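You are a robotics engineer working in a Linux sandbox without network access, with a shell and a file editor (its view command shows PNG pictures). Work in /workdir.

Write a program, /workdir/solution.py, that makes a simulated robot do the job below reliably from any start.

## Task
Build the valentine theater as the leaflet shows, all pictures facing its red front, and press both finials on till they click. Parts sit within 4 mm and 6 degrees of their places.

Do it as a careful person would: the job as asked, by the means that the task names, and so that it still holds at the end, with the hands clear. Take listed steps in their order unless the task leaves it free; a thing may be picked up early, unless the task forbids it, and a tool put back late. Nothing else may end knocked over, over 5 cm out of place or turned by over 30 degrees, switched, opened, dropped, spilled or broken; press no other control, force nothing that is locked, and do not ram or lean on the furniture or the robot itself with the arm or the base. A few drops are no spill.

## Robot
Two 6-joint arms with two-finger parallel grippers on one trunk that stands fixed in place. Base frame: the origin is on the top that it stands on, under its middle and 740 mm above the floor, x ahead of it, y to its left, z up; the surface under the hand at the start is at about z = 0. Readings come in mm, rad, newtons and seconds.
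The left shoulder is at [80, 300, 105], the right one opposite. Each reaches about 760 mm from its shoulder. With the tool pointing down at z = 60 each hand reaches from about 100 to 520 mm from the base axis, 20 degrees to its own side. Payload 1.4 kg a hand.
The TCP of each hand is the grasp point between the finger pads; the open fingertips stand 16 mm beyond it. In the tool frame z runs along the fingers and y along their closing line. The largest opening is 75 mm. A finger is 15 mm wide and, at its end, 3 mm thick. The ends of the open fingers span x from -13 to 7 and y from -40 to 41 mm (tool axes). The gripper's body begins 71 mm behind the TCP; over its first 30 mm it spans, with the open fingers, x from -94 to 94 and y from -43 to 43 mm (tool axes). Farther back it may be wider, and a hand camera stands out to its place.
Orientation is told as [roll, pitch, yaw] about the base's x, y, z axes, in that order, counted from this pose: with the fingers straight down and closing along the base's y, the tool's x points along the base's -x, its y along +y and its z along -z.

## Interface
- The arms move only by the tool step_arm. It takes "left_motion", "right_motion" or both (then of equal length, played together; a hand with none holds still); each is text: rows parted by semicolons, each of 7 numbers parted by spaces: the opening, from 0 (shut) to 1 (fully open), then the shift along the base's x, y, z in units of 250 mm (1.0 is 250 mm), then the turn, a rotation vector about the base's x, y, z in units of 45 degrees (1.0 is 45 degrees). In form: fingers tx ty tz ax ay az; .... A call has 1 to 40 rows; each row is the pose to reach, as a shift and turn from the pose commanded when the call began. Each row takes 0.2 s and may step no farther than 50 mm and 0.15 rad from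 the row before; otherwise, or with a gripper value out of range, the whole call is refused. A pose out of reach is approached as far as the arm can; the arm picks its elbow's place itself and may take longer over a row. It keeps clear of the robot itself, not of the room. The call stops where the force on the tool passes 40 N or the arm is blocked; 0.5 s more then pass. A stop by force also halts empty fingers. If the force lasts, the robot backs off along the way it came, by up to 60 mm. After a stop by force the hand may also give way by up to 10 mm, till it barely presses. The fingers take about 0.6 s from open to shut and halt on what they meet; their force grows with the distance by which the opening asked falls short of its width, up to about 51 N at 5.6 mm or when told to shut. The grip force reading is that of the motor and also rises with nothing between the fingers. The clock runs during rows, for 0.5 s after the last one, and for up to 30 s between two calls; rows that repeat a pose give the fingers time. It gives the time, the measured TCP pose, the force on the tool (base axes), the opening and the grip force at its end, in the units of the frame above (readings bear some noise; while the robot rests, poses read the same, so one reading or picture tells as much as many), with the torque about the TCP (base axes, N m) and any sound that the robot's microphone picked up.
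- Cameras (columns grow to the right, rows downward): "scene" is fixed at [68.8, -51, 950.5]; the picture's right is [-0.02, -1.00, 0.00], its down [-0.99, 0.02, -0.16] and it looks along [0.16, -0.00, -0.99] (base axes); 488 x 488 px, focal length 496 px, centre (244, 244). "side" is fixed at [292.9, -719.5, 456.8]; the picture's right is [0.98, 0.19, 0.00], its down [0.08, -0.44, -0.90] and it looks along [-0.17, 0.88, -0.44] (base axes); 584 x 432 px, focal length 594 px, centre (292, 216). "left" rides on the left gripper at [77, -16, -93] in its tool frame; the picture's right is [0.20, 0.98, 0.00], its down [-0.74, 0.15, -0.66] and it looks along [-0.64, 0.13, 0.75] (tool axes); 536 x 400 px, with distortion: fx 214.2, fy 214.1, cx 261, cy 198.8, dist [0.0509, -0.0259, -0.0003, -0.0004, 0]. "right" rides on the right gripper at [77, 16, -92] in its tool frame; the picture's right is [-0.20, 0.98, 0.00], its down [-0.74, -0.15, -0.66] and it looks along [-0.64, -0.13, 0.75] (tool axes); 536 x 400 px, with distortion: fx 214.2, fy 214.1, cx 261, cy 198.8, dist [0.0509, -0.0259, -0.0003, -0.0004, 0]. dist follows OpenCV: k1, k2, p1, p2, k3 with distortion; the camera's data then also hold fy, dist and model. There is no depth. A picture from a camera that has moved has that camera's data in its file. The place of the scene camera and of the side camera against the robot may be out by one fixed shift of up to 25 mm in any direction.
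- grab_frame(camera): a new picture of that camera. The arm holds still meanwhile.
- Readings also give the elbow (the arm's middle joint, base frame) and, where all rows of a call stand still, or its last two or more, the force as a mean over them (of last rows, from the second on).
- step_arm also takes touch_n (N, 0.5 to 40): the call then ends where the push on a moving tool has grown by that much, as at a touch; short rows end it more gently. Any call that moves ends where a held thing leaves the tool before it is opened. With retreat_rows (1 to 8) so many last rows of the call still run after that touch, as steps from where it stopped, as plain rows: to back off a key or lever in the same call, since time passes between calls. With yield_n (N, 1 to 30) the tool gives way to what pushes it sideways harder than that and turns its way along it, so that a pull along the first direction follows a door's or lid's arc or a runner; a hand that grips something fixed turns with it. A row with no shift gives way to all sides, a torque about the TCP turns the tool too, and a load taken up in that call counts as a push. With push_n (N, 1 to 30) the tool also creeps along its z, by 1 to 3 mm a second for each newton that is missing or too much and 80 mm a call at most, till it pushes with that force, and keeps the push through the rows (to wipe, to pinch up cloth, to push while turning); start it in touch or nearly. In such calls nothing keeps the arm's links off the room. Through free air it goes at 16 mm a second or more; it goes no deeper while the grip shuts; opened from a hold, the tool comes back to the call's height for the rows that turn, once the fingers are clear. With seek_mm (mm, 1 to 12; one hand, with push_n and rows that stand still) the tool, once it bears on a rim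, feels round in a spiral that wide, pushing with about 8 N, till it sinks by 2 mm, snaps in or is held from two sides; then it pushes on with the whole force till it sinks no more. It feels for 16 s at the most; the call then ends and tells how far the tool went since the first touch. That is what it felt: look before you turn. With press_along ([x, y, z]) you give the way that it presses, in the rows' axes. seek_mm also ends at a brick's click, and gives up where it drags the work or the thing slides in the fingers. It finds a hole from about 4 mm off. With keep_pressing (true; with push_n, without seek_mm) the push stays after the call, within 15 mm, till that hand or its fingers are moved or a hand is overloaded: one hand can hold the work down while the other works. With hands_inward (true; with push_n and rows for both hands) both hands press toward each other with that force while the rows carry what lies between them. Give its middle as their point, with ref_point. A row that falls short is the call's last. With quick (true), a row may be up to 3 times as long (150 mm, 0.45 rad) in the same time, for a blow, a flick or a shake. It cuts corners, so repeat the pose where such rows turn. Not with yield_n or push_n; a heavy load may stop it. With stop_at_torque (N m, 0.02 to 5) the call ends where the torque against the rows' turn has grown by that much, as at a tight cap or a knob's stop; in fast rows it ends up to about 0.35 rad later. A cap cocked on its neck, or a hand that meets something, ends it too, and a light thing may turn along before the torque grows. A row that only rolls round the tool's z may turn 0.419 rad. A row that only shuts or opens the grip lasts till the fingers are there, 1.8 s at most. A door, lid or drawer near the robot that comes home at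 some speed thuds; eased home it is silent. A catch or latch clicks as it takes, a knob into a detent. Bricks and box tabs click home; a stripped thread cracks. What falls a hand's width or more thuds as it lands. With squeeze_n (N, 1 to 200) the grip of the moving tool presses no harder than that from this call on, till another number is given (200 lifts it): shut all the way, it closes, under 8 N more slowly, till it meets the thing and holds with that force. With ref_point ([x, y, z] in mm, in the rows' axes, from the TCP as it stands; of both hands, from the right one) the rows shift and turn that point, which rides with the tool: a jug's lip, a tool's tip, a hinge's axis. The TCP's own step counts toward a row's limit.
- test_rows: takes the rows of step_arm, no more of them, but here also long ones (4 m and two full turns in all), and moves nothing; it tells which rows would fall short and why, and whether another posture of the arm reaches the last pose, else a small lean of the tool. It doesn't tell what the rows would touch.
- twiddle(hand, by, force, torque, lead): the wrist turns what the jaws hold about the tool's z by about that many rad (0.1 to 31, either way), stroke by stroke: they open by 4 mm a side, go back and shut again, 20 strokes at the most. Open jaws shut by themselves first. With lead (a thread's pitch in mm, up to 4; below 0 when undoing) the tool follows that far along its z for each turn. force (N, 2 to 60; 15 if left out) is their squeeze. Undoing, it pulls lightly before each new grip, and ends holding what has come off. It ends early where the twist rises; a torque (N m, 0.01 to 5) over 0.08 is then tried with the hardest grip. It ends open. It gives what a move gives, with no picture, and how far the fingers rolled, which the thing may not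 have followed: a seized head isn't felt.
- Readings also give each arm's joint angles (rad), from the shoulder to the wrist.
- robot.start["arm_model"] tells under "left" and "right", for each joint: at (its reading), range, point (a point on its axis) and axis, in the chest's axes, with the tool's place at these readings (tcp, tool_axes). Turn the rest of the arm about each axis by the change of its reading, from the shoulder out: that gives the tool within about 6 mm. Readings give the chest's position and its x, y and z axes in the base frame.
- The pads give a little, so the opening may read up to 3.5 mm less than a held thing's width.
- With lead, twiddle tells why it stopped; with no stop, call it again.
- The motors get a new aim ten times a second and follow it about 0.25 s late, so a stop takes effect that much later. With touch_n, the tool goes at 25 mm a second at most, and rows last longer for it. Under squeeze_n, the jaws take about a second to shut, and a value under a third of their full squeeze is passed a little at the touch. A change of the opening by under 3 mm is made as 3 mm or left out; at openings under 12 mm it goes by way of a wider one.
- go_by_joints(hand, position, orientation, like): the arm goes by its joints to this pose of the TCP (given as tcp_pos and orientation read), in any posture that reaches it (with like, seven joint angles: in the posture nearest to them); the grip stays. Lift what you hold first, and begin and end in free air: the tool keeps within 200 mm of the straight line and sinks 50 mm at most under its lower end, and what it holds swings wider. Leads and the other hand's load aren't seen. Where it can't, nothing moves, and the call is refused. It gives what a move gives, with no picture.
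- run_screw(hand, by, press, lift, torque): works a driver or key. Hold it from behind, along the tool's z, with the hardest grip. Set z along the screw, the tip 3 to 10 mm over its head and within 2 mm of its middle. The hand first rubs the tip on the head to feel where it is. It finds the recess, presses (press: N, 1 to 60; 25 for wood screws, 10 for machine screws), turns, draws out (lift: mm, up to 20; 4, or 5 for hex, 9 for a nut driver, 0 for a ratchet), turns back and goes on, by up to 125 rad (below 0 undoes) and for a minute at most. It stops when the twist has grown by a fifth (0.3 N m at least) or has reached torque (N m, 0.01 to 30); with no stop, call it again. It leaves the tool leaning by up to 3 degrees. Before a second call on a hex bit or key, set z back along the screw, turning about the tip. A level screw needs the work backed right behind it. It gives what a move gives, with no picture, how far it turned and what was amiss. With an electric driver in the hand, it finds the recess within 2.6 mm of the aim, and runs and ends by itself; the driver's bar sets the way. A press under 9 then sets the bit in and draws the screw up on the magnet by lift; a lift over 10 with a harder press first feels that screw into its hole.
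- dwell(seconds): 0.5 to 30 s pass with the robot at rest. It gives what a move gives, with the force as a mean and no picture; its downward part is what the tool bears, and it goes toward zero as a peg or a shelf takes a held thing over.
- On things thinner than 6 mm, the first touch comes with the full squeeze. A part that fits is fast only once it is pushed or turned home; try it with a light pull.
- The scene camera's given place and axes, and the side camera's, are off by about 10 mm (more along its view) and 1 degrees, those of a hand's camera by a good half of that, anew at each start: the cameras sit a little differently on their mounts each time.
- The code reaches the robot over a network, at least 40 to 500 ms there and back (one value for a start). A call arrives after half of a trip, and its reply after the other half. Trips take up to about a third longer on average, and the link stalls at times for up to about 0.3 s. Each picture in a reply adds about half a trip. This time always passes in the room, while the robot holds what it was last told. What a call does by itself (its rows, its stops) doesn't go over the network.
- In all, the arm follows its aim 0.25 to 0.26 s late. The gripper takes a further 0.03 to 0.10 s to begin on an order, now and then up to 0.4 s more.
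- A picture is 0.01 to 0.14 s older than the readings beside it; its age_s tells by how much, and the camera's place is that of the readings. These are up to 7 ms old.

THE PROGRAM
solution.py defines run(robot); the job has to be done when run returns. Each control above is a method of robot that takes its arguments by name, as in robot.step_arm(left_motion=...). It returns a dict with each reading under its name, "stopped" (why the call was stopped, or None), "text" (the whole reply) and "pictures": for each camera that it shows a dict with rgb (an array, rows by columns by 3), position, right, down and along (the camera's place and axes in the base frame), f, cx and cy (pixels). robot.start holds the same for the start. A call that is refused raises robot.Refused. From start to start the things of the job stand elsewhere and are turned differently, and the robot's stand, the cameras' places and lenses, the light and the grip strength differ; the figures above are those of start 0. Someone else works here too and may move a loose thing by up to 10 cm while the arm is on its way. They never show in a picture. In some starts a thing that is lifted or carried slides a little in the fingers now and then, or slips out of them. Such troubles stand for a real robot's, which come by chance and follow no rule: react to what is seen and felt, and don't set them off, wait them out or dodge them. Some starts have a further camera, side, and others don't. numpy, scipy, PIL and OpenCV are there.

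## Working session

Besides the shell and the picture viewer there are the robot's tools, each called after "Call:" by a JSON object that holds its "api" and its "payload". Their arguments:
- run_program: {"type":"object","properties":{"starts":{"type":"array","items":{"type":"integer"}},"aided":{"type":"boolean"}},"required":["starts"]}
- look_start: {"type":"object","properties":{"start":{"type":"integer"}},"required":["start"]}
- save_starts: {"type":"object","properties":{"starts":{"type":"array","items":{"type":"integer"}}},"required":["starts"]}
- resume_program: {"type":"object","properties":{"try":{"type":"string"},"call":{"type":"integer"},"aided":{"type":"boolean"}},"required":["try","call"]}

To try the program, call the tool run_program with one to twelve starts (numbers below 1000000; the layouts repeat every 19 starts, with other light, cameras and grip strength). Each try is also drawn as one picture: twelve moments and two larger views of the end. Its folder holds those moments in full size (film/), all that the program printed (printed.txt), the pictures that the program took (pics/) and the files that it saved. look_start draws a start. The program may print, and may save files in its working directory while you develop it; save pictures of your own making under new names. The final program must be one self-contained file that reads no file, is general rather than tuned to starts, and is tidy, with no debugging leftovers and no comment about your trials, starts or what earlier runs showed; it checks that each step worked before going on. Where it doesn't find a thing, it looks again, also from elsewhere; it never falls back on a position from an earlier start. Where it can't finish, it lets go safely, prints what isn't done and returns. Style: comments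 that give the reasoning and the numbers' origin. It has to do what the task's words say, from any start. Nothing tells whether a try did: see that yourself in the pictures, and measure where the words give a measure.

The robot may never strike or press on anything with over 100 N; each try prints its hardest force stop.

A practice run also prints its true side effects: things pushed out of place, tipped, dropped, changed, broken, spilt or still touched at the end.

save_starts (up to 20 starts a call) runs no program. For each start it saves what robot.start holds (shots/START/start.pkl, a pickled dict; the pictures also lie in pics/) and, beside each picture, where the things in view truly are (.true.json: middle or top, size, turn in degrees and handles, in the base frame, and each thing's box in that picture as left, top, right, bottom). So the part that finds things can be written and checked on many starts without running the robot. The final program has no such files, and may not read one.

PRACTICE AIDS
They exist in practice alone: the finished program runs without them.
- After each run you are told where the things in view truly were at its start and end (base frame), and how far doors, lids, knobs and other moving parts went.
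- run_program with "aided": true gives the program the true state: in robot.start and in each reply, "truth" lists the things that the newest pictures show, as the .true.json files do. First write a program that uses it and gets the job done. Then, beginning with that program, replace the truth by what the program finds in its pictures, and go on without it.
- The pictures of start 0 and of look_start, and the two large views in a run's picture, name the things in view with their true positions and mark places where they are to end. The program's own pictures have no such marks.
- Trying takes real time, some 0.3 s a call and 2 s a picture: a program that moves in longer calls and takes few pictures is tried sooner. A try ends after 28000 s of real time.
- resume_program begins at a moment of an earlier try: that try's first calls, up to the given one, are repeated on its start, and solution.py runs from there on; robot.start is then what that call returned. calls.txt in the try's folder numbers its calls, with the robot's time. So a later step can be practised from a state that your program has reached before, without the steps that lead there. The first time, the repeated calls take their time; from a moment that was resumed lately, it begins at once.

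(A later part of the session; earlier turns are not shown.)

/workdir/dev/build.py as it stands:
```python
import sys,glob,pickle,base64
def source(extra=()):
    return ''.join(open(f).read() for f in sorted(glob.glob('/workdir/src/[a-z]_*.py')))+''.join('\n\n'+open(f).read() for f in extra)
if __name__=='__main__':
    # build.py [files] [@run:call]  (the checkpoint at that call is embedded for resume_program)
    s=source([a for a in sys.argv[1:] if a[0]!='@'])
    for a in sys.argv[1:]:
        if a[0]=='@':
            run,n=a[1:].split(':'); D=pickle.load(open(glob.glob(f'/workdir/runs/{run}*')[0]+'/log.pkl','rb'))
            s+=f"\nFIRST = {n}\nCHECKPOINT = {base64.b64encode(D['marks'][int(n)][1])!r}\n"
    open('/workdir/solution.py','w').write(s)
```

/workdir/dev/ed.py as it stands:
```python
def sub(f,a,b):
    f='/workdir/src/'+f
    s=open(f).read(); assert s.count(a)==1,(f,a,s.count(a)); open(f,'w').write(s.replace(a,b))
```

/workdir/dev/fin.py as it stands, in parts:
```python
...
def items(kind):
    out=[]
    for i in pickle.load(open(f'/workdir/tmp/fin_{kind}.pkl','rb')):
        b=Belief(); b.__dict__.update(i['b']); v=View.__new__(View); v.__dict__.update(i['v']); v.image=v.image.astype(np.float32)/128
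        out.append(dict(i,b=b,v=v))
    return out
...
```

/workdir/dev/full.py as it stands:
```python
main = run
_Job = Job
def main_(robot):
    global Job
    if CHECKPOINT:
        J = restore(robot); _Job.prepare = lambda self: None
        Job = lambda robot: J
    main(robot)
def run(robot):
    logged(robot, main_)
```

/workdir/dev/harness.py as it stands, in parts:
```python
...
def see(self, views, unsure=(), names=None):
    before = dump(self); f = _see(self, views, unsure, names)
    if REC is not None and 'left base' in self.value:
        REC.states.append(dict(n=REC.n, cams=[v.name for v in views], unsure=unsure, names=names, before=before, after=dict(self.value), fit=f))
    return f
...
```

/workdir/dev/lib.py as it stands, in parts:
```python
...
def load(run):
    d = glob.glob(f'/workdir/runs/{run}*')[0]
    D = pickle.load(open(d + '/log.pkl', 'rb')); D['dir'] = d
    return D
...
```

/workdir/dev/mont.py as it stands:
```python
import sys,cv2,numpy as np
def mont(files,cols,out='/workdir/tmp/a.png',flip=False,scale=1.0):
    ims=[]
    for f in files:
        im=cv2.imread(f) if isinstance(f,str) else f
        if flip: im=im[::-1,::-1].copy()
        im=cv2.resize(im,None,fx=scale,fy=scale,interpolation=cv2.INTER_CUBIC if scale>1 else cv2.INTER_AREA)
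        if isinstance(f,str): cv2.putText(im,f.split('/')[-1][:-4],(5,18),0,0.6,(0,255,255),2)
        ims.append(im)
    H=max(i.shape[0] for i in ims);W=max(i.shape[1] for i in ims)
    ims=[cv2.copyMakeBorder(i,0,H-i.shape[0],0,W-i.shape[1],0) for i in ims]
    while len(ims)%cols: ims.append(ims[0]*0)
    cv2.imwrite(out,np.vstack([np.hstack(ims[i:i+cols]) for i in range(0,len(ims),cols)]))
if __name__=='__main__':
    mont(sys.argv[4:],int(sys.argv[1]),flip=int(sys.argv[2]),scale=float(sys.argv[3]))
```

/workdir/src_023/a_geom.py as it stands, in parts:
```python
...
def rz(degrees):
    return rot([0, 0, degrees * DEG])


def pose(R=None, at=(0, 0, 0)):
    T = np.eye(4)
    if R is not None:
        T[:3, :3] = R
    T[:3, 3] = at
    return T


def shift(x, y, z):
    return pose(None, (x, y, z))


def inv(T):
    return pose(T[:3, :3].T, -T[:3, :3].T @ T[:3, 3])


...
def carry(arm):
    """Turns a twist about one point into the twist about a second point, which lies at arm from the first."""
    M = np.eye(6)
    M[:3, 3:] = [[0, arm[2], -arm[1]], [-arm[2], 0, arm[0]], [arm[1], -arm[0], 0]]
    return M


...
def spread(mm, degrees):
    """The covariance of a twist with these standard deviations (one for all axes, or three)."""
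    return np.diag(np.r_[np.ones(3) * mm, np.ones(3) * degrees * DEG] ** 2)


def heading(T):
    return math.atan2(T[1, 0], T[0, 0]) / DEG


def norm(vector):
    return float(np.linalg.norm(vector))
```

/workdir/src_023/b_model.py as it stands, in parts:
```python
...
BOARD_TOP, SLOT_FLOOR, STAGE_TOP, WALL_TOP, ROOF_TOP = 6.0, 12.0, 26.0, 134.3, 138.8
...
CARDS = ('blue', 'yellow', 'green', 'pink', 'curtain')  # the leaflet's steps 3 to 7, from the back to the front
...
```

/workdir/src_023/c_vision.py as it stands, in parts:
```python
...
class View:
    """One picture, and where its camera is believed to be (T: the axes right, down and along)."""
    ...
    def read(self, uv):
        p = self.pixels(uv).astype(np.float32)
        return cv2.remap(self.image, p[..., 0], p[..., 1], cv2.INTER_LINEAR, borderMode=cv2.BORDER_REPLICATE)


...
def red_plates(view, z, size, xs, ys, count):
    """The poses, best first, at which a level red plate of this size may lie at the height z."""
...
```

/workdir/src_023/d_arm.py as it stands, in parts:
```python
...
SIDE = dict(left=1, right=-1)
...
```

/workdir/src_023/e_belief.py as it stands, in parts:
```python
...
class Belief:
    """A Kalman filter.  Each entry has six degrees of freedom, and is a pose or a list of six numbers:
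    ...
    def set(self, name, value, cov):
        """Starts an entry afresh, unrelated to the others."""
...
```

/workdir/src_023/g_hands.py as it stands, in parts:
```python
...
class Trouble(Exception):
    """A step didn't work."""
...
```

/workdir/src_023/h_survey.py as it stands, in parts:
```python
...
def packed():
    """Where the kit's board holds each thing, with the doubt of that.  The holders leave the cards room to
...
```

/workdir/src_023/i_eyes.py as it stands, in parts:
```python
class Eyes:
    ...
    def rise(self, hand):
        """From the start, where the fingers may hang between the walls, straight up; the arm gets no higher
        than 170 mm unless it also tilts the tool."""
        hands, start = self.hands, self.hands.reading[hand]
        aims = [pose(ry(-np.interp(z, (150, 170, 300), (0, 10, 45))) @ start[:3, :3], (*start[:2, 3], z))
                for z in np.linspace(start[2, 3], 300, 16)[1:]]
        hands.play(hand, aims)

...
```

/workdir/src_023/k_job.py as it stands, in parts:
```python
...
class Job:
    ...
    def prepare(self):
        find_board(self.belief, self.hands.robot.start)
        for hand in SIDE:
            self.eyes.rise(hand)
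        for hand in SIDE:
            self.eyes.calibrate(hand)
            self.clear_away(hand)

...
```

```bash
cd /workdir; cat src/g_hands.py src/h_survey.py
```

```text
# ---------------------------------------------------------------- moving and looking

class Trouble(Exception):
    """A step didn't work."""


class Dropped(Trouble):
    """A part has left the fingers."""


ROW = np.r_[[250.0] * 3, [45 * DEG] * 3]  # the units of step_arm's rows
OPEN = 75.0


def tool_reading(reply, hand):
    """The tool's pose as the motors have it, in the robot's base frame."""
    return pose(Rotation.from_euler('xyz', reply[hand + '_orientation']).as_matrix() @ DOWN, reply[hand + '_tcp_pos'])


class Hands:
    """Moves the hands to true poses in the board's frame, and keeps the belief up to date."""

    def __init__(self, robot, belief):
        self.robot, self.belief = robot, belief
        self.reading, self.reply = {}, None
        self.note(robot.start)
        self.aim = dict(self.reading)  # what the next call's rows count from, in the terms of the readings
        self.grip = dict(left=OPEN, right=OPEN)
        self.lenses = {hand: View(hand + ' camera', robot.start['pictures'][hand]) for hand in SIDE}

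    def note(self, reply):
        self.reply = reply
        for hand in SIDE:
            self.reading[hand] = tool_reading(reply, hand)
            self.belief.read_arm(hand, solve(FIRST_JOINT[hand], self.reading[hand]), reply[hand + '_gripper_width'])

    def play(self, hand, aims, **options):
        """Commands these poses, one a row."""
        for k in range(0, len(aims), 40):
            rows = [(self.grip[hand] / OPEN, *gap(T, self.aim[hand]) / ROW) for T in aims[k:k + 40]]
            text = '; '.join(' '.join(f'{v:.5f}' for v in row) for row in rows)
            try:
                self.note(self.robot.step_arm(**{hand + '_motion': text}, **options))
            except self.robot.Refused as refusal:
                raise Trouble(f'a move of the {hand} hand was refused: {refusal}') from refusal
            self.aim[hand] = aims[k:k + 40][-1]
            empty = self.belief.opening[hand] < 0.8 or 'left the tool' in str(self.reply['stopped'])
            if empty and hand in self.belief.holder.values():
                self.aim[hand] = self.reading[hand]
                raise Dropped(f'a part slipped out of the {hand} hand')
            if self.reply['stopped'] or any('out of reach' in key for key in self.reply):
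                self.aim[hand] = self.reading[hand]
                raise Trouble(f'the {hand} hand was stopped: {self.reply["stopped"] or "out of reach"}')

    def glide(self, hand, aims):
        """Plays aims in free air.  The arm comes to rest a little off its aim, about half of it by chance;
        counting the next rows from nearer to where it is makes up for the other half."""
        self.play(hand, aims)
        if not self.touches(hand):
            self.aim[hand] = nudge(self.aim[hand], 0.6 * gap(self.reading[hand], self.aim[hand]))

    def as_read(self, hand, T, give=0.0):
        """What the readings say when the tool truly is at T.  With give (a push in N times the joints' give):
        where they would have to be aimed for the tool to press straight down there."""
        q = self.belief.angles_for(hand, nudge(T, -self.belief.value[hand + ' slack']))
        return Links(FIRST_JOINT[hand], q - give * Links(FIRST_JOINT[hand], q).jacobian()[2] / 1000).tool()

    def line(self, hand, tools, step=6.0):
        """Aims along straight lines from the present aim through these true poses, about step mm a row."""
        aims = [self.aim[hand]]
        for T in tools:
            start = aims[-1]
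            twist = gap(self.as_read(hand, T), start)
            count = 1 + int(max(norm(twist[:3]), 300 * norm(twist[3:])) / step)
            aims += [nudge(start, twist * (k + 1) / count) for k in range(count)]
        return aims[1:]

    def slide(self, hand, *tools, step=6.0):
        """Goes straight through free air."""
        self.glide(hand, self.line(hand, tools, step))

    def settle(self, hand, T, mm=0.4, degrees=0.3, tries=4):
        """Works the tool to T against the joints' friction."""
        for _ in range(tries):
            off = gap(T, self.belief.tool(hand))
            if norm(off[:3]) < mm and norm(off[3:]) < degrees * DEG:
                break
            self.slide(hand, T)

    def space(self, hand, **more):
        """The room for this hand as it is now, with what it holds."""
        belief = self.belief
        held = [apply(belief.value[part], SHAPES[part].cloud) for part in belief.holder if belief.holder[part] == hand]
        return Space(belief, hand, max(belief.opening[hand], self.grip[hand]), held[0] if held else None, **more)

    def way(self, hand, T, margin=16.0):
        return self.space(hand).route(self.belief.angles[hand], self.belief.angles_for(hand, T), margin)

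    def travel(self, hand, T, margin=16.0):
        """Goes round whatever is in the way."""
        margins = sorted({margin, 16.0, 8.0}, reverse=True)
        way = next(filter(None, (self.way(hand, T, least) for least in margins)), None)
        if way is None:
            raise Trouble(f'no free way for the {hand} hand')
        aims = []
        for a, b in zip(way, way[1:]):
            # Each stretch starts and ends slowly, so that the arm, which trails its aim, cuts no corner.
            # At its fastest a row goes 42 mm or 0.13 rad (0.185 between the axes), within step_arm's limits.
            L = Links(FIRST_JOINT[hand], np.linspace(a, b, 21))
            length = max(np.linalg.norm(np.diff(L.tcp, axis=0), axis=1).max() / 42,
                         np.linalg.norm(np.diff(L.R, axis=0), axis=(1, 2)).max() / 0.185)
            count = int(20 * length * math.pi / 2) + 2
            shares = (1 - np.cos(math.pi * np.arange(1, count + 1) / count)) / 2
            aims += [Links(FIRST_JOINT[hand], a + (b - a) * share).tool() for share in shares]
        self.glide(hand, aims)

    def lift(self, hand):
        """The upward force on the tool (N)."""
        return self.reply[hand + '_ft_force'][2]

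    def touches(self, hand):
        """In free air the force reads 0 with a noise of 0.85 N along each axis."""
        return norm(self.reply[hand + '_ft_force']) > 4.5

    def raised(self, hand, T, mm):
        """The tool pose T made higher by up to mm, as far as the arm reaches."""
        poses = (shift(0, 0, z) @ T for z in np.arange(mm, 0, -3))
        return next((U for U in poses if leeway(self.belief.angles_for(hand, U)) > 0.04), T)

    def fingers(self, hand, opening, **options):
        self.grip[hand] = opening
        self.play(hand, [self.aim[hand]] * 3, **options)
        return self.belief.opening[hand]

    def view(self, camera):
        picture = self.robot.grab_frame(camera=camera)['pictures'][camera]
        return View(camera + ' camera', picture)

# ---------------------------------------------------------------- finding the kit

def packed():
    """Where the kit's board holds each thing, with the doubt of that.  The holders leave the cards room to
    lean, and the walls room to shift; the roof and the finials are loose, and are searched for."""
    upright = spread((1.5, 1.5, 0.2), (0.3, 1.0, 0.5))
    kit = dict(board=(np.eye(4), spread(0, 0)), room=(np.eye(4), spread(0, 0)), leaflet=(LEAFLET, spread(0, 0)),
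               stage=(np.eye(4), spread((1, 1, 0.1), (0.03, 0.03, 0.3))),
               wall_a=(shift(72, 150, BOARD_TOP), spread((1.5, 0.8, 0.2), (0.5, 0.2, 0.5))),
               wall_b=(shift(72, 230, BOARD_TOP), spread((1.5, 0.8, 0.2), (0.5, 0.2, 0.5))),
               cat=(shift(-100, -187.1, BOARD_TOP), upright), heart=(shift(-100, -262, BOARD_TOP), upright))
    for colour, x in RACK.items():
        kit[colour] = pose(ry(-1.5), (x, -195, BOARD_TOP)), spread((0.6, 1.5, 0.2), (0.2, 2.0, 0.3))
    return kit


def find_board(belief, start):
    """Lays the kit's model over the scene camera's first picture.  The stage's red front (33 x 164) tells
    roughly where it is; of several red patches the one is taken at which the rest of the kit fits, too."""
    view = View('scene camera', start['pictures']['scene'])
    told, best = view.T, None
    for front in red_plates(view, STAGE_TOP, (33, 164), (40, 620), (-480, 480), 4):
        view.T = told
        for name, (T, cov) in packed().items():
            belief.set(name, T, cov)
        board = front @ shift(69, 0, 0)
        # Tilting this camera about the board changes its picture little, shifting it much.
        T = inv(board) @ told
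        belief.set('scene camera', T, carry(T[:3, 3]) @ spread((5, 5, 20), (1.2, 1.2, 2.5)) @ carry(T[:3, 3]).T)
        fit = belief.see([view], names=['board', 'stage', 'wall_a', 'wall_b', *CARDS])['scene camera']
        if best is None or fit[0] > best[0]:
            best = fit[0], dict(belief.value), belief.cov.copy()
        if fit[0] > 0.45:
            break
    if best is None or best[0] < 0.25:
        raise Trouble('the theater kit is not in sight')
    _, belief.value, belief.cov = best
    # The camera's told tilt is off by about a degree, which is worse than knowing that the table is level.
    T = belief.value['scene camera']
    R = rz(heading(T @ inv(told)))
    origin = pose(R, (*(T[:3, 3] - R @ told[:3, 3])[:2], 0))
    # The figures below are the means and spreads of the arms' errors, as fitted to many camera poses.
    for hand in SIDE:
        belief.set(hand + ' base', origin @ FIRST_JOINT[hand] @ pose(rot((0, -0.02, 0)), (0, 0, -1.6)),
                   spread((16, 16, 2), (0.25, 0.3, 1.3)))
        belief.set(hand + ' joints', (0, 0.008, -0.004, 0, 0, 0.014),
                   np.diag(np.array([0.001, 0.007, 0.007, 0.033, 0.02, 0.016]) ** 2))
        belief.set(hand + ' slack', np.zeros(6), SLACK)
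        mount = inv(tool_reading(start, hand)) @ View(hand, start['pictures'][hand]).T
        belief.set(hand + ' camera', shift(-3, 0, 4) @ mount, spread(7, 0.9))
```

```bash
cd /workdir; cat src/i_eyes.py
```

```text
class Eyes:
    """Chooses where to look from, and looks."""

    def __init__(self, hands):
        self.hands, self.belief = hands, hands.belief

    def look(self, *cameras):
        return [self.hands.view(camera) for camera in cameras]

    def follow(self, views, *moves):
        """Learns from views in which things may have moved.  A move is their names, its likely size (about the
        pads, for a held part) and, if the first of them may be somewhere else altogether, its pose there.
        One fit keeps all near where it was, and one for each move reaches that wide.  Edges mislead where they
        are few, so a wide fit has to be clearly better.  Gives the fit of each thing."""
        belief, trials = self.belief, []
        for names, doubt in {names[0]: (names, doubt) for names, doubt, *_ in reversed(moves)}.values():
            belief.loosen(names, 0.05 ** 2 * doubt)
        for names, doubt, *elsewhere in moves:
            wide = copy.deepcopy(belief)
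            wide.value.update(zip(names, elsewhere))
            wide.loosen(names, doubt)
            trials.append((names, wide))
        near = best = belief.see(views, moves[0][0])
        # The lead is in well-met edge points, of which a finial has only some 40; a wrong fit has a merit of 0.25.
        lead = 2.2 if moves[0][0][0].startswith('finial') else 6
        for names, wide in trials:
            fits = wide.see(views, names)
            gain = (sum((fits[name][0] - 0.29) * fits[name][1] for name in names)
                    - max(0, sum((near[name][0] - 0.25) * near[name][1] for name in names)))
            if gain > lead:
                say('WIDE', names[0], round(gain), np.round(near[names[0]], 2), np.round(fits[names[0]], 2), tw(gap(wide.pose(names[0]), belief.pose(names[0]))))
                lead, best, belief.value, belief.cov = gain, fits, wide.value, wide.cov
        self.fits = best  #dev
        return best

    def vantages(self, hand, target, distances, margin, count, more=(), lowest=0):
        """Tool poses from which the hand's camera has the target before it, clear of the fingers, each at the
        first of these distances at which there is room."""
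        belief, rng, found = self.belief, self.belief.rng, []
        space, eye = self.hands.space(hand, more=more), belief.value[hand + ' camera'][:3, 3]
        x, y = (target - belief.value[hand + ' base'][:3, 3])[:2]
        for _ in range(600):
            R = rz(math.atan2(y, x) / DEG + rng.normal(0, 40)) @ ry(rng.uniform(-80, 15)) @ rx(rng.normal(0, 15)) @ DOWN
            sight = R @ (rng.uniform(-0.8, -0.15), rng.normal(0, 0.3), 1)
            for distance in distances:
                T = pose(R, target - sight / norm(sight) * distance - R @ eye)
                free, clear = space.rating([T])
                if free > 0.12 and clear > margin and apply(T, eye)[2] > lowest:
                    found.append(T)
                    break
            if len(found) == count:
                break
        return found

    def watch(self, hand, target, moves, rows, more=(), lowest=0):
        """Takes the hand to where its camera adds most to what the other hand's tells about rows(belief), if
        things have made these moves.  It keeps clear of the boxes in more, and its camera above lowest.  Where
        there is no such place, it stays."""
        def looked(trial, camera):
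            """The covariance that a look would leave.  Faint edges count little: the light may wipe them out."""
            E, J = trial.edges(self.hands.lenses[camera], [name for names, _ in moves for name in names])
            weight = 0.6 * E.weight * np.minimum(E.contrast / 0.6, 1) ** 2
            return np.linalg.solve(np.eye(len(trial.cov)) + trial.cov @ (J.T * weight) @ J, trial.cov)

        def doubt(T):
            trial = copy.deepcopy(moved)
            trial.read_arm(hand, trial.angles_for(hand, T), trial.opening[hand])
            return np.trace(rows(trial) @ looked(trial, hand) @ rows(trial).T)

        moved = copy.deepcopy(self.belief)
        for move in moves:
            moved.loosen(*move)
        moved.cov = looked(moved, OTHER[hand])
        places = self.vantages(hand, np.array(target, float), range(120, 330, 25), 22, 40, more, lowest)
        place = next((T for T in sorted(places, key=doubt)[:6] if self.hands.way(hand, T)), None)
        say('watch', len(places), None if place is None else (round(doubt(place), 2), apply(place, self.belief.value[hand + ' camera'][:3, 3])))
        if place is not None:
            self.hands.travel(hand, place)

    def rise(self, hand):
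        """From the start, where the fingers may hang between the walls, straight up; the arm gets no higher
        than 170 mm unless it also tilts the tool."""
        hands, start = self.hands, self.hands.reading[hand]
        aims = [pose(ry(-np.interp(z, (150, 170, 300), (0, 10, 45))) @ start[:3, :3], (*start[:2, 3], z))
                for z in np.linspace(start[2, 3], 300, 16)[1:]]
        hands.play(hand, aims)

    def calibrate(self, hand):
        """Learns the camera's mount from the fingers' outlines, and the arm's errors from views of the kit."""
        belief, fingers, good = self.belief, [f'{hand} finger {side}' for side in (-1, 1)], 0
        for _ in range(9):
            # Until a first view has fitted, the arm's place is unsure by some 20 mm, so it keeps far off.
            target = np.array((0, SIDE[hand] * (0, -70, 90, -20)[good], 30.0))
            places = self.vantages(hand, target, (210, 260, 310) if good else (280, 320, 360), 30 if good else 60, 12)
            steep = [T for T in places if T[2, 2] < -0.85] or places
            places = places if good > 1 else steep  # with the fingers before the light board
            places.sort(key=lambda T: -norm(belief.angles_for(hand, T) - belief.angles[hand]) * (good > 0))
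            place = next((T for T in places if self.hands.way(hand, T)), None)
            if place is None:
                continue
            self.hands.grip[hand] = (OPEN, 25, 50, OPEN)[good]
            self.hands.travel(hand, place, margin=25 if good else 50)
            view, before = self.hands.view(hand), (belief.value, belief.cov.copy())
            met = belief.see([view], names=fingers)[view.name][0], belief.see([view])[view.name][0]
            if min(met) > 0.42:
                good += 1
            else:
                belief.value, belief.cov = before
            if good == 4:
                return
        if good < 2:
            raise Trouble(f"the {hand} hand's camera doesn't make out the kit")
```

```bash
cd /workdir; python3 dev/build.py dev/harness.py dev/full.py; ls shots | wc -l; sed -n 1,45p dev/lib.py; cat > dev/t73.py <<'EOF'
exec(open('/workdir/dev/lib.py').read())
import glob, json
for d in sorted(glob.glob('/workdir/shots/*'), key=lambda s:int(s.split('/')[-1]))[int(sys.argv[1])::2]:
    start=pickle.load(open(d+'/start.pkl','rb'))
    tr=json.load(open(glob.glob(d+'/pics/*scene.true.json')[0]))
    tr=tr if isinstance(tr,list) else tr.get('things',tr)
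    bd=[t for t in tr if t['name']=='theater board'][0]
    mid=np.array(bd.get('middle',bd.get('top')))[:2]
    out=[]
    for cam,pic in start['pictures'].items():
        view=View('scene camera',pic); told=view.T; res=[]
        for front in red_plates(view, STAGE_TOP, (33, 164), (40, 620), (-480, 480), 4):
            belief=Belief(); view.T=told
            for name,(T,cov) in packed().items(): belief.set(name,T,cov)
            board=front@shift(69,0,0); T=inv(board)@told
            belief.set('scene camera', T, carry(T[:3, 3]) @ spread((5, 5, 20), (1.2, 1.2, 2.5)) @ carry(T[:3, 3]).T)
            fit = belief.see([view], names=['board', 'stage', 'wall_a', 'wall_b', *CARDS])['scene camera']
            res.append('%s%.2f/%d'%('*' if norm(board[:2,3]-mid)<50 else '',*fit))
        out.append(cam+' '+' '.join(res))
    print(d.split('/')[-1],' | '.join(out),flush=True)
EOF
(OMP_NUM_THREADS=1 timeout 550 python3 dev/t73.py 0 > tmp/t73a.txt 2>&1 &); OMP_NUM_THREADS=1 timeout 550 python3 dev/t73.py 1 > tmp/t73b.txt 2>&1; sleep 10; cat tmp/t73a.txt tmp/t73b.txt | cut -c1-220 | head -70
```

```text
39
import sys,pickle,time,json,glob,copy,os
sys.path.insert(0,'/workdir/dev')
for _f in sorted(glob.glob('/workdir/src/[a-z]_*.py')): exec(compile(open(_f).read(),_f,'exec'))
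from mont import mont
np.set_printoptions(precision=2, suppress=True, linewidth=170)
def overlay(belief, view, names=None, s=2, crop=None):
    view.T = belief.pose(view.name)
    E = Edges(view, belief.bodies(view.name), names or belief.things(), spacing=5.0)
    im = cv2.resize(np.clip(view.image[:, :, ::-1] * 128, 0, 255).astype(np.uint8), None, fx=s, fy=s, interpolation=cv2.INTER_CUBIC)
    if len(E.uv):
        E.match(3); d, m = E.pick(np.zeros(len(E.uv)), 1.5)
        for i, p in enumerate((view.pixels(E.uv) + 0.5) * s - 0.5):
            good = m[i] > 0.15 and abs(d[i]) < 1
            cv2.circle(im, tuple(int(v * 16) for v in p), 14, (0, 255, 0) if good else (0, 0, 255), -1, cv2.LINE_AA, 4)
    if crop is not None:
        c = (view.pixels(view.project(np.array(crop[0], float))[0]) * s).astype(int); r = int(crop[1] * s)
        im = cv2.getRectSubPix(im, (2 * r, 2 * r), (float(c[0]), float(c[1])))
    return im[::-1, ::-1].copy() if view.name.split()[0] in SIDE else im
def truth_board(k):
    t = {x['name']: x for x in json.load(open(glob.glob(f'/workdir/shots/{k}/pics/*scene.true.json')[0]))['things']}['theater board']
    return pose(rz(t['yaw'] + 90), t['centre'][:2] + [0])
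class Dummy:
    def __init__(s, start): s.start = start
def load(run):
    d = glob.glob(f'/workdir/runs/{run}*')[0]
    D = pickle.load(open(d + '/log.pkl', 'rb')); D['dir'] = d
    return D
def picture(D, n):
    """view for call number n (1-based)"""
    name, kw, r = D['log'][n - 1]; c = kw['camera']; p = dict(r['pictures'][c]); p['rgb'] = cv2.imdecode(p['rgb'], 1)
    return View(c + ' camera', p)
def state(D, s, after=True):
    b = Belief(); b.__dict__.update(copy.deepcopy(s['before'])); b.cov = b.cov.astype(float)
    if after: b.value = dict(s['after'])
    views = []
    for c in s['cams']:
        n = max(i + 1 for i in range(s['n']) if D['log'][i][0] == 'grab_frame' and D['log'][i][1]['camera'] + ' camera' == c)
        views.append(picture(D, n))
    for v in views: v.T = b.pose(v.name)
    return b, views
def job_at(D, n):
    import zlib, base64
    g = dict(globals()); exec(open('/workdir/dev/harness.py').read().split('FIRST = 0')[1], g)
    g.update(zlib=zlib, base64=base64, CHECKPOINT=base64.b64encode(D['marks'][n][1]))
    return g['restore'](Dummy({}))
Traceback (most recent call last):
  File "/workdir/dev/t73.py", line 8, in <module>
    mid=np.array(bd.get('middle',bd.get('top')))[:2]
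        ~~~~~~~~~~~~~~~~~~~~~~~~~~~~~~~~~~~~~~~~^^^^
IndexError: too many indices for array: array is 0-dimensional, but 1 were indexed
Traceback (most recent call last):
  File "/workdir/dev/t73.py", line 8, in <module>
    mid=np.array(bd.get('middle',bd.get('top')))[:2]
        ~~~~~~~~~~~~~~~~~~~~~~~~~~~~~~~~~~~~~~~~^^^^
IndexError: too many indices for array: array is 0-dimensional, but 1 were indexed
```

```bash
cd /workdir; sed -i "s/mid=np.array(bd.get('middle',bd.get('top')))\[:2\]/mid=np.array(bd['centre'])[:2]/" dev/t73.py; (OMP_NUM_THREADS=1 timeout 550 python3 dev/t73.py 0 > tmp/t73a.txt 2>&1 &); OMP_NUM_THREADS=1 timeout 550 python3 dev/t73.py 1 > tmp/t73b.txt 2>&1; sleep 10; cat tmp/t73a.txt tmp/t73b.txt | cut -c1-220 | head -70
```

```text
0 scene *0.61/758 0.09/685 0.11/682 0.23/752 | right 0.10/689 0.05/999 0.08/614 | left  | side *0.53/897 0.19/807 0.09/884 *0.56/902
2 scene *0.53/732 *0.20/779 0.20/723 0.05/749 | right 0.04/1027 0.04/1022 0.04/901 0.05/854 | left *0.43/842 0.22/884 0.05/991 0.03/881 | side *0.64/737 0.04/814 0.20/758 *0.61/743
4 scene *0.50/786 0.21/780 *0.20/838 0.06/850 | right 0.04/538 0.06/503 0.09/601 0.03/1042 | left  | side 0.06/381 0.10/608 *0.45/597 0.06/391
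6 scene *0.54/665 0.21/649 0.13/691 0.12/685 | right 0.06/814 0.06/676 0.03/1066 0.03/963 | left  | side *0.59/622 *0.57/632 0.18/581 0.21/668
8 scene *0.63/710 *0.25/698 0.13/632 0.14/740 | right 0.11/479 0.07/924 0.05/1020 0.06/583 | left  | side *0.39/863 0.15/804 0.19/868 *0.62/846
10 scene *0.56/695 *0.22/718 *0.22/758 0.09/614 | right 0.07/510 0.05/630 0.03/1081 | left  | side *0.56/490 *0.56/480 0.20/492 0.16/567
12 scene *0.60/890 0.10/711 0.12/700 0.08/988 | right 0.04/1095 | left  | side 0.23/772 0.07/768 *0.58/719 *0.13/738
14 scene *0.64/784 0.25/838 0.09/758 0.12/695 | right  | left 0.06/795 | side 0.13/757 0.08/737 *0.48/687 0.09/489
16 scene *0.65/905 0.08/726 *0.24/897 0.10/782 | right 0.03/651 0.03/986 | left  | side *0.49/409 *0.38/428 0.17/456 0.08/458
18 scene *0.63/803 *0.25/822 0.09/751 0.11/805 | right 0.04/688 0.05/957 0.04/969 0.04/609 | left  | side *0.59/815 0.27/743 0.09/843 0.09/810
5000 scene *0.64/846 *0.23/856 0.09/728 0.10/758 | right  | left  | side *0.49/662 0.08/380 0.05/433 0.07/360
5002 scene *0.56/761 0.23/795 0.10/723 *0.22/778 | right 0.03/999 0.04/813 | left 0.06/642 0.05/718 0.06/560 | side *0.34/662 0.11/590 *0.52/651 0.17/729
5004 scene *0.58/649 0.10/700 *0.28/660 0.06/779 | right 0.08/513 0.10/642 0.05/1160 | left  | side *0.51/842 0.12/773 0.21/810 *0.59/820
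5006 scene *0.67/765 0.25/818 0.10/826 0.08/795 | right 0.04/1072 0.09/722 | left  | side 0.42/482 *0.52/470 0.10/530 0.13/553
5008 scene *0.57/796 *0.20/779 0.11/597 0.10/663 | right 0.08/647 0.08/565 | left 0.07/817 | side 0.04/429 0.09/600 0.07/626 *0.49/680
5010 scene *0.57/679 0.08/683 0.23/635 0.08/815 | right 0.07/697 0.04/961 0.07/597 | left  | side 0.59/761 *0.15/784 *0.59/764 0.14/789
5012 scene *0.55/805 0.12/783 0.09/771 0.18/782 | right 0.08/548 0.05/704 0.05/840 0.08/467 | left  | side *0.47/702 0.06/461 0.05/504 0.08/417
5014 scene *0.58/776 0.23/779 0.08/749 0.10/765 | right 0.03/1097 0.04/890 | left  | side *0.33/725 *0.55/695 0.08/645 0.23/694
5016 scene *0.65/798 0.07/728 0.10/770 0.26/821 | right 0.04/658 0.05/916 | left  | side 0.58/616 0.03/592 0.12/543 *0.59/609
1 scene *0.59/770 0.11/534 0.23/782 0.09/480 | right 0.10/552 0.07/657 | left  | side 0.12/387 0.10/386 0.07/397 0.15/345
3 scene *0.62/909 0.10/671 0.12/697 *0.23/919 | right 0.04/773 0.04/1067 0.07/599 0.03/1117 | left  | side *0.52/671 0.07/402 0.04/404 0.08/425
5 scene *0.53/865 0.10/665 0.21/843 *0.23/860 | right  | left 0.03/1097 0.03/1088 0.05/771 0.07/686 | side *0.45/551 *0.46/554 0.37/556 0.14/483
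7 scene *0.60/877 0.12/580 0.09/415 *0.22/932 | right 0.06/517 0.05/617 0.05/742 | left  | side 0.06/545 0.08/528 0.11/563 0.10/588
9 scene *0.63/903 *0.25/902 0.10/663 0.11/745 | right 0.04/1072 | left  | side *0.51/705 0.07/396 0.07/445 0.05/478
11 scene *0.63/795 0.24/804 0.10/778 0.11/819 | right  | left 0.06/742 0.04/635 | side *0.55/744 *0.51/727 0.20/696 0.09/652
13 scene *0.61/730 0.09/672 0.10/741 *0.25/746 | right 0.04/655 0.04/906 | left  | side *0.36/782 0.06/758 *0.60/753 0.21/750
15 scene *0.62/887 0.08/713 0.11/698 0.24/859 | right 0.04/1080 0.05/579 | left  | side *0.52/685 0.08/420 0.08/534 *0.20/662
17 scene *0.54/772 0.10/731 *0.23/791 0.11/614 | right 0.04/1080 | left  | side 0.06/386 *0.47/671 0.09/572 0.06/431
23 scene *0.56/817 0.08/644 0.24/809 *0.22/837 | right  | left  | side *0.59/662 0.23/692 0.21/664 *0.59/656
5001 scene *0.58/816 *0.25/805 0.21/853 0.07/710 | right 0.08/535 0.07/498 0.06/608 | left  | side *0.34/861 0.18/806 0.08/599 0.06/668
5003 scene *0.59/760 0.12/727 0.11/775 *0.22/782 | right 0.07/834 0.07/713 0.05/1052 0.04/887 | left  | side *0.59/885 0.59/890 *0.21/836 0.14/751
5005 scene *0.66/681 0.11/723 0.08/708 0.24/678 | right 0.07/501 0.04/1020 0.04/563 0.06/863 | left  | side 0.41/589 0.09/377 0.08/603 0.07/433
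5007 scene *0.63/901 *0.24/859 0.10/728 0.12/728 | right 0.06/565 0.06/703 0.09/500 0.08/776 | left  | side 0.34/837 0.07/780 *0.59/803 0.12/758
5009 scene *0.56/900 0.10/735 0.12/716 0.21/914 | right 0.06/838 | left  | side *0.53/456 *0.53/458 0.18/482 0.25/490
5011 scene *0.58/826 0.11/602 *0.24/834 0.10/687 | right 0.04/1029 | left  | side 0.12/605 0.06/565 0.07/863 *0.08/669
5013 scene *0.62/776 0.09/700 0.10/743 0.22/759 | right 0.13/669 0.04/1024 0.05/948 0.06/610 | left  | side *0.60/600 0.12/552 *0.60/599 0.20/641
5015 scene *0.60/683 0.23/691 0.06/705 0.09/779 | right 0.05/699 0.04/1033 0.04/609 | left  | side *0.49/820 0.13/760 0.21/798 *0.60/833
5017 scene 0.08/496 0.12/532 *0.59/838 0.05/848 | right 0.08/580 0.06/677 0.09/505 0.10/833 | left  | side *0.44/598 0.07/390 0.07/525 0.05/638
```

```bash
cd /workdir; python3 - <<'EOF'
exec(open('dev/ed.py').read())
sub('h_survey.py','''def find_board(belief, start):
    """Lays the kit's model over the scene camera's first picture.  The stage's red front (33 x 164) tells
    roughly where it is; of several red patches the one is taken at which the rest of the kit fits, too."""
    view = View('scene camera', start['pictures']['scene'])
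    told, best = view.T, None
    for front in red_plates(view, STAGE_TOP, (33, 164), (40, 620), (-480, 480), 4):
        view.T = told
        for name, (T, cov) in packed().items():
            belief.set(name, T, cov)
        board = front @ shift(69, 0, 0)
        # Tilting this camera about the board changes its picture little, shifting it much.
        T = inv(board) @ told
        belief.set('scene camera', T, carry(T[:3, 3]) @ spread((5, 5, 20), (1.2, 1.2, 2.5)) @ carry(T[:3, 3]).T)
        fit = belief.see([view], names=['board', 'stage', 'wall_a', 'wall_b', *CARDS])['scene camera']
        if best is None or fit[0] > best[0]:
            best = fit[0], dict(belief.value), belief.cov.copy()
        if fit[0] > 0.45:
            break
    if best is None or best[0] < 0.25:
        raise Trouble('the theater kit is not in sight')
    _, belief.value, belief.cov = best
    # The camera's told tilt is off by about a degree, which is worse than knowing that the table is level.
    T = belief.value['scene camera']
    R = rz(heading(T @ inv(told)))
    origin = pose(R, (*(T[:3, 3] - R @ told[:3, 3])[:2], 0))
''','''def red_fronts(robot):
    """The red patches that may be the stage's front (33 x 164), each with its camera and its picture: first in
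    the scene camera's picture of the start, then in a new one from each camera."""
    for camera in (None, *robot.start['pictures']):
        picture = (robot.grab_frame(camera=camera) if camera else robot.start)['pictures'][camera or 'scene']
        for front in red_plates(View(camera, picture), STAGE_TOP, (33, 164), (40, 620), (-480, 480), 4):
            yield camera or 'scene', picture, front


def find_board(belief, robot):
    """Lays the kit's model over a picture, at the red patch at which the rest of the kit fits, too."""
    start, best = robot.start, (0.35,)  # a right fit has a merit of over 0.45, a wrong one of under 0.3
    for camera, picture, front in red_fronts(robot):
        for name, (T, cov) in packed().items():
            belief.set(name, T, cov)
        view = View('scene camera', picture)  # whichever camera it is, it stands in for that one here
        told, T = view.T, inv(front @ shift(69, 0, 0)) @ view.T
        # Tilting the camera about the board changes its picture little, shifting it much.
        belief.set(view.name, T, carry(T[:3, 3]) @ spread((5, 5, 20), (1.2, 1.2, 2.5)) @ carry(T[:3, 3]).T)
        merit = belief.see([view], names=['board', 'stage', 'wall_a', 'wall_b', *CARDS])[view.name][0]
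        if merit > best[0]:
            best = merit, camera, told, dict(belief.value), belief.cov.copy()
        if merit > 0.45:
            break
    if len(best) == 1:
        raise Trouble('the theater kit is not in sight')
    _, camera, told, belief.value, belief.cov = best
    # The camera's told tilt is off by about a degree, which is worse than knowing that the table is level.
    T = belief.value['scene camera']
    R = rz(heading(T @ inv(told)))
    origin = pose(R, (*(T[:3, 3] - R @ told[:3, 3])[:2], 0))
    if camera != 'scene':
        belief.set('scene camera', origin @ View('scene', start['pictures']['scene']).T, spread(18, 1.3))
''')
sub('k_job.py','''        find_board(self.belief, self.hands.robot.start)
        for hand in SIDE:
            self.eyes.rise(hand)
''','''        for hand in SIDE:
            self.eyes.rise(hand)
        find_board(self.belief, self.hands.robot)
''')
EOF
cat dev/harness.py | sed -n 1,60p; cat dev/full.py; grep -n "find_board" dev/*.py | head
```

```text
import pickle, time, zlib, base64, traceback
np.set_printoptions(precision=2, suppress=True, linewidth=200)
class Rec:
    """Logs every call; pictures are kept as PNG files by the runner, so only their data go into the log."""
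    def __init__(s, robot):
        s._r = robot; s.start = robot.start; s.Refused = robot.Refused; s.log = []; s.n = 0; s.states = []; s.truth = {}; s.marks = {}
        s.keep(robot.start)
    def keep(s, r):
        if r.get('truth'): s.truth = r['truth']
    def __getattr__(s, name):
        def call(**kw):
            r = getattr(s._r, name)(**kw); s.n += 1; s.keep(r)
            q = dict(r)
            if q.get('pictures'):
                q['pictures'] = {c: dict(p, rgb=cv2.imencode('.jpg', p['rgb'], [cv2.IMWRITE_JPEG_QUALITY, 97, cv2.IMWRITE_JPEG_SAMPLING_FACTOR, cv2.IMWRITE_JPEG_SAMPLING_FACTOR_444])[1]) for c, p in q['pictures'].items()}
            s.log.append((name, kw, q))
            for k in r:
                if 'out of reach' in k or 'sound' in k or 'heard' in k or (k == 'stopped' and r[k]): say('STOP' if k != 'heard' else 'heard', k, r[k])
            return r
        return call
REC = None
def dump(b): return dict(value=dict(b.value), cov=b.cov.astype(np.float32), span=dict(b.span), holder=dict(b.holder), angles=dict(b.angles), opening=dict(b.opening), play=dict(b.play))
_see = Belief.see
def see(self, views, unsure=(), names=None):
    before = dump(self); f = _see(self, views, unsure, names)
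    if REC is not None and 'left base' in self.value:
        REC.states.append(dict(n=REC.n, cams=[v.name for v in views], unsure=unsure, names=names, before=before, after=dict(self.value), fit=f))
    return f
Belief.see = see
LINES = []
def say(*a):
    line = ' '.join(map(str, (f'[{REC.n + FIRST}]', *a))); LINES.append(line)
    if str(a[0]).split()[0] in ('END', 'TROUBLE', 'STOP', 'DONE'): print(line[:260])
def desc(g):
    z=g.T[:3,2]; return 'hd%d t%d at%s'%(round(math.atan2(-g.T[0,1],g.T[1,1])/DEG),round(math.acos(-z[2])/DEG),tuple(g.spot))
def tw(t): return np.r_[t[:3], t[3:] / DEG]
def logged(robot, main):
    global REC
    REC = Rec(robot)
    try: main(REC)
    except Exception: print(traceback.format_exc(limit=-3))
    finally:
        st = dict(robot.start); open('said.txt', 'w').write('\n'.join(LINES) + '\n')
        pickle.dump(dict(start=st, log=REC.log, states=REC.states, marks=REC.marks, first=FIRST), open('log.pkl', 'wb'))

FIRST = 0
CHECKPOINT = None
def plain(job):
    H = job.hands
    return dict(belief={k: v for k, v in job.belief.__dict__.items()},
                hands={k: v for k, v in H.__dict__.items() if k not in ('robot', 'belief', 'lenses', 'reply')},
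                lenses={h: dict(v.__dict__, image=v.image.shape, blank=None) for h, v in H.lenses.items()},
                job={k: v for k, v in job.__dict__.items() if k not in ('belief', 'hands', 'eyes')})
def mark(job, label=''):
    REC.marks[REC.n + FIRST] = (label, zlib.compress(pickle.dumps(plain(job)))); say('mark', label)
def restore(robot):
    d = pickle.loads(zlib.decompress(base64.b64decode(CHECKPOINT)))
    job = Job.__new__(Job); job.belief = Belief(); job.belief.__dict__.update(d['belief'])
    H = job.hands = Hands.__new__(Hands); H.__dict__.update(d['hands']); H.robot = robot; H.belief = job.belief; H.reply = robot.start; H.lenses = {}
    for h, v in d['lenses'].items():
main = run
_Job = Job
def main_(robot):
    global Job
    if CHECKPOINT:
        J = restore(robot); _Job.prepare = lambda self: None
        Job = lambda robot: J
    main(robot)
def run(robot):
    logged(robot, main_)
dev/colours.py:26:            b=Belief(); H=Hands(Dummy(st),b); find_board(b,st); b.set('roof',shift(-88,200,6),spread((3,3,.3),(.2,.2,1)))
dev/dry.py:4:    J=Job(Dummy(st)); b=J.belief; J.origin=find_board(b,st); TB=truth_board(k)
dev/exp3.py:2:    b = Belief(); H = Hands(robot, b); o = find_board(b, robot.start); E = Eyes(H)
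dev/t10.py:6:    o=find_board(b,st)
dev/t11.py:6:    b=Belief(); H=Hands(Dummy(st),b); o=find_board(b,st)
dev/t17.py:6:    b=Belief(); H=Hands(Dummy(st),b); o=find_board(b,st); TB=truth_board(k)
dev/t18.py:5:    b=Belief(); H=Hands(Dummy(st),b); o=find_board(b,st)
dev/t31.py:7:    st=pickle.load(open(f'shots/{k}/start.pkl','rb')); b=Belief(); H=Hands(Dummy(st),b); find_board(b,st)
dev/t37.py:6:b2=Belief(); Hands(Dummy(D['start']),b2); origin=find_board(b2,D['start'])
```

```bash
cd /workdir; cat > dev/blind.py <<'EOF'
_rp = red_plates; CALLS=[0]
def red_plates(view,*a):
    CALLS[0]+=1
    r = [] if CALLS[0] <= 2 else _rp(view,*a)
    print('look', view.name, len(r))
    return r
STEPS = STEPS[:1]
EOF
python3 dev/build.py dev/harness.py dev/full.py dev/blind.py; tail -8 solution.py
```

```text
_rp = red_plates; CALLS=[0]
def red_plates(view,*a):
    CALLS[0]+=1
    r = [] if CALLS[0] <= 2 else _rp(view,*a)
    print('look', view.name, len(r))
    return r
STEPS = STEPS[:1]
```

Call:
{"api": "run_program", "payload": {"starts": [0,1,2,7], "aided": true}}

```text
start 0: the program ran to its end; ended at 256 s after 114 calls; force stops 0; side effects: none; picture: runs/025_start0/film.png
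truly, at the start (base frame, mm): grooved side wall middle [367.0, 140.0, 76.0], turned -90.0 degrees; grooved side wall middle [367.0, 220.0, 76.0], turned -90.0 degrees; red scenery card middle [343.0, -205.0, 60.0], turned -90.0 degrees; pink scenery card middle [267.0, -205.0, 60.0], turned -90.0 degrees; green scenery card middle [419.0, -205.0, 60.0], turned -90.0 degrees; yellow scenery card middle [305.0, -205.0, 60.0], turned -90.0 degrees; blue scenery card middle [384.0, -205.0, 60.0], turned -90.0 degrees; theater roof middle [207.0, 190.0, 17.0], turned -90.0 degrees; gold heart crest middle [195.0, -272.0, 35.0], turned -90.0 degrees; cat actor figure middle [195.0, -198.0, 43.0], turned -90.0 degrees; gold finial middle [236.0, -154.0, 16.0], turned 153.0 degrees; gold finial middle [153.0, -138.0, 16.0], turned 109.0 degrees; tea towel middle [293.0, 427.0, 22.0], its own corners [[429.0, 441.0, 1.0], [309.0, 489.0, 1.0], [166.0, 343.0, 1.0], [273.0, 480.0, 30.0]], 20% lying open; theater stage middle [293.0, -10.0, 16.0], turned -90.0 degrees; theater board middle [295.0, -10.0, 10.0], turned -90.0 degrees; theater leaflet middle [560.0, -10.0, 133.0], turned -90.0 degrees
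truly, at the end (base frame, mm): grooved side wall middle [305.0, -74.0, 82.0], turned 90.0 degrees; grooved side wall middle [367.0, 220.0, 76.0], turned -90.0 degrees; red scenery card middle [343.0, -205.0, 60.0], turned -90.0 degrees; pink scenery card middle [267.0, -205.0, 60.0], turned -90.0 degrees; green scenery card middle [419.0, -205.0, 60.0], turned -90.0 degrees; yellow scenery card middle [305.0, -205.0, 60.0], turned -90.0 degrees; blue scenery card middle [384.0, -205.0, 60.0], turned -90.0 degrees; theater roof middle [207.0, 190.0, 17.0], turned -90.0 degrees; gold heart crest middle [195.0, -272.0, 35.0], turned -90.0 degrees; cat actor figure middle [195.0, -198.0, 43.0], turned -90.0 degrees; gold finial middle [236.0, -154.0, 16.0], turned 153.0 degrees; gold finial middle [153.0, -138.0, 16.0], turned 109.0 degrees; tea towel middle [293.0, 427.0, 22.0], its own corners [[429.0, 441.0, 1.0], [309.0, 489.0, 1.0], [166.0, 343.0, 1.0], [273.0, 480.0, 30.0]], 20% lying open
look None 0
look scene 0
look right 0
look left 0
look side 4
The theater is built.

start 1: the program ran to its end; ended at 271 s after 111 calls; force stops 0; side effects: none; picture: runs/025_start1/film.png
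truly, at the start (base frame, mm): grooved side wall middle [417.0, 190.0, 76.0], turned -90.0 degrees; grooved side wall middle [417.0, 270.0, 76.0], turned -90.0 degrees; red scenery card middle [393.0, -155.0, 60.0], turned -90.0 degrees; pink scenery card middle [317.0, -155.0, 60.0], turned -90.0 degrees; green scenery card middle [470.0, -155.0, 60.0], turned -90.0 degrees; yellow scenery card middle [355.0, -155.0, 60.0], turned -90.0 degrees; blue scenery card middle [434.0, -155.0, 60.0], turned -90.0 degrees; theater roof middle [235.0, 289.0, 17.0], turned -24.0 degrees; gold heart crest middle [245.0, -222.0, 35.0], turned -90.0 degrees; cat actor figure middle [245.0, -148.0, 43.0], turned -90.0 degrees; gold finial middle [288.0, -99.0, 16.0], turned -139.0 degrees; gold finial middle [218.0, -85.0, 23.0], turned -90.0 degrees; tea towel middle [343.0, 477.0, 22.0], its own corners [[479.0, 491.0, 1.0], [359.0, 539.0, 1.0], [216.0, 393.0, 1.0], [323.0, 530.0, 30.0]], 20% lying open; theater stage middle [343.0, 40.0, 16.0], turned -90.0 degrees; theater board middle [345.0, 40.0, 10.0], turned -90.0 degrees; theater leaflet middle [611.0, 31.0, 133.0], turned -90.0 degrees
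truly, at the end (base frame, mm): grooved side wall middle [355.0, -23.0, 82.0], turned 90.0 degrees; grooved side wall middle [417.0, 270.0, 76.0], turned -90.0 degrees; red scenery card middle [393.0, -155.0, 60.0], turned -90.0 degrees; pink scenery card middle [317.0, -155.0, 60.0], turned -90.0 degrees; green scenery card middle [469.0, -155.0, 60.0], turned -90.0 degrees; yellow scenery card middle [355.0, -155.0, 60.0], turned -90.0 degrees; blue scenery card middle [434.0, -155.0, 60.0], turned -90.0 degrees; theater roof middle [235.0, 289.0, 17.0], turned -24.0 degrees; gold heart crest middle [245.0, -222.0, 35.0], turned -90.0 degrees; cat actor figure middle [245.0, -148.0, 43.0], turned -90.0 degrees; gold finial middle [288.0, -99.0, 16.0], turned -139.0 degrees; gold finial middle [218.0, -85.0, 23.0], turned -90.0 degrees; tea towel middle [343.0, 477.0, 22.0], its own corners [[479.0, 491.0, 1.0], [359.0, 539.0, 1.0], [216.0, 393.0, 1.0], [323.0, 530.0, 30.0]], 20% lying open
look None 0
look scene 0
look right 0
look left 0
look side 4
The theater is built.

start 2: the program ran to its end; ended at 220 s after 109 calls; force stops 0; side effects: none; picture: runs/025_start2/film.png
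truly, at the start (base frame, mm): grooved side wall middle [571.0, 193.0, 76.0], turned -135.0 degrees; grooved side wall middle [627.0, 250.0, 76.0], turned -135.0 degrees; red scenery card middle [310.0, -34.0, 60.0], turned -135.0 degrees; pink scenery card middle [256.0, 20.0, 60.0], turned -135.0 degrees; green scenery card middle [364.0, -88.0, 60.0], turned -135.0 degrees; yellow scenery card middle [283.0, -7.0, 60.0], turned -135.0 degrees; blue scenery card middle [339.0, -63.0, 60.0], turned -135.0 degrees; theater roof middle [464.0, 431.0, 16.0], turned 119.0 degrees; gold heart crest middle [158.0, 23.0, 35.0], turned -135.0 degrees; cat actor figure middle [210.0, 76.0, 43.0], turned -135.0 degrees; gold finial middle [272.0, 103.0, 23.0], turned -135.0 degrees; gold finial middle [235.0, 139.0, 23.0], turned -135.0 degrees; theater stage middle [412.0, 139.0, 16.0], turned -135.0 degrees; theater board middle [414.0, 138.0, 10.0], turned -135.0 degrees; tea towel middle [721.0, 448.0, 22.0], its own corners [[828.0, 362.0, 1.0], [777.0, 481.0, 1.0], [572.0, 478.0, 1.0], [745.0, 500.0, 30.0]], 20% lying open; theater leaflet middle [601.0, -49.0, 133.0], turned -135.0 degrees
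truly, at the end (base frame, mm): grooved side wall middle [376.0, 86.0, 82.0], turned 45.0 degrees; grooved side wall middle [627.0, 250.0, 76.0], turned -135.0 degrees; red scenery card middle [310.0, -34.0, 60.0], turned -135.0 degrees; pink scenery card middle [256.0, 20.0, 60.0], turned -135.0 degrees; green scenery card middle [364.0, -88.0, 60.0], turned -135.0 degrees; yellow scenery card middle [283.0, -7.0, 60.0], turned -135.0 degrees; blue scenery card middle [339.0, -63.0, 60.0], turned -135.0 degrees; theater roof middle [464.0, 431.0, 16.0], turned 119.0 degrees; gold heart crest middle [158.0, 23.0, 35.0], turned -135.0 degrees; cat actor figure middle [210.0, 76.0, 43.0], turned -135.0 degrees; gold finial middle [272.0, 103.0, 23.0], turned -135.0 degrees; gold finial middle [235.0, 139.0, 23.0], turned -135.0 degrees; theater leaflet middle [601.0, -49.0, 133.0], turned -135.0 degrees; theater stage middle [412.0, 139.0, 16.0], turned -135.0 degrees
look None 0
look scene 0
look right 0
look left 3
look side 4
The theater is built.

start 7: the program ran to its end; ended at 271 s after 109 calls; force stops 0; side effects: none; picture: runs/025_start7/film.png
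truly, at the start (base frame, mm): grooved side wall middle [417.0, 190.0, 76.0], turned -90.0 degrees; grooved side wall middle [417.0, 270.0, 76.0], turned -90.0 degrees; red scenery card middle [393.0, -155.0, 60.0], turned -90.0 degrees; pink scenery card middle [317.0, -155.0, 60.0], turned -90.0 degrees; green scenery card middle [470.0, -155.0, 60.0], turned -90.0 degrees; yellow scenery card middle [355.0, -155.0, 60.0], turned -90.0 degrees; blue scenery card middle [434.0, -155.0, 60.0], turned -90.0 degrees; theater roof middle [230.0, 277.0, 17.0], turned -18.0 degrees; gold heart crest middle [245.0, -222.0, 35.0], turned -90.0 degrees; cat actor figure middle [245.0, -148.0, 43.0], turned -90.0 degrees; gold finial middle [278.0, -101.0, 16.0], turned -122.0 degrees; gold finial middle [218.0, -85.0, 23.0], turned -90.0 degrees; tea towel middle [343.0, 477.0, 22.0], its own corners [[479.0, 491.0, 1.0], [359.0, 539.0, 1.0], [216.0, 393.0, 1.0], [323.0, 530.0, 30.0]], 20% lying open; theater stage middle [343.0, 40.0, 16.0], turned -90.0 degrees; theater board middle [345.0, 40.0, 10.0], turned -90.0 degrees; theater leaflet middle [610.0, 40.0, 133.0], turned -90.0 degrees
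truly, at the end (base frame, mm): grooved side wall middle [355.0, -24.0, 82.0], turned 90.0 degrees; grooved side wall middle [417.0, 270.0, 76.0], turned -90.0 degrees; red scenery card middle [393.0, -155.0, 60.0], turned -90.0 degrees; pink scenery card middle [317.0, -155.0, 60.0], turned -90.0 degrees; green scenery card middle [469.0, -155.0, 60.0], turned -90.0 degrees; yellow scenery card middle [355.0, -155.0, 60.0], turned -90.0 degrees; blue scenery card middle [434.0, -155.0, 60.0], turned -90.0 degrees; theater roof middle [230.0, 277.0, 17.0], turned -18.0 degrees; gold heart crest middle [245.0, -222.0, 35.0], turned -90.0 degrees; cat actor figure middle [245.0, -148.0, 43.0], turned -90.0 degrees; gold finial middle [278.0, -101.0, 16.0], turned -122.0 degrees; gold finial middle [218.0, -85.0, 23.0], turned -90.0 degrees; tea towel middle [343.0, 477.0, 22.0], its own corners [[479.0, 491.0, 1.0], [359.0, 539.0, 1.0], [216.0, 393.0, 1.0], [323.0, 530.0, 30.0]], 20% lying open
look None 0
look scene 0
look right 0
look left 0
look side 4
The theater is built.
```

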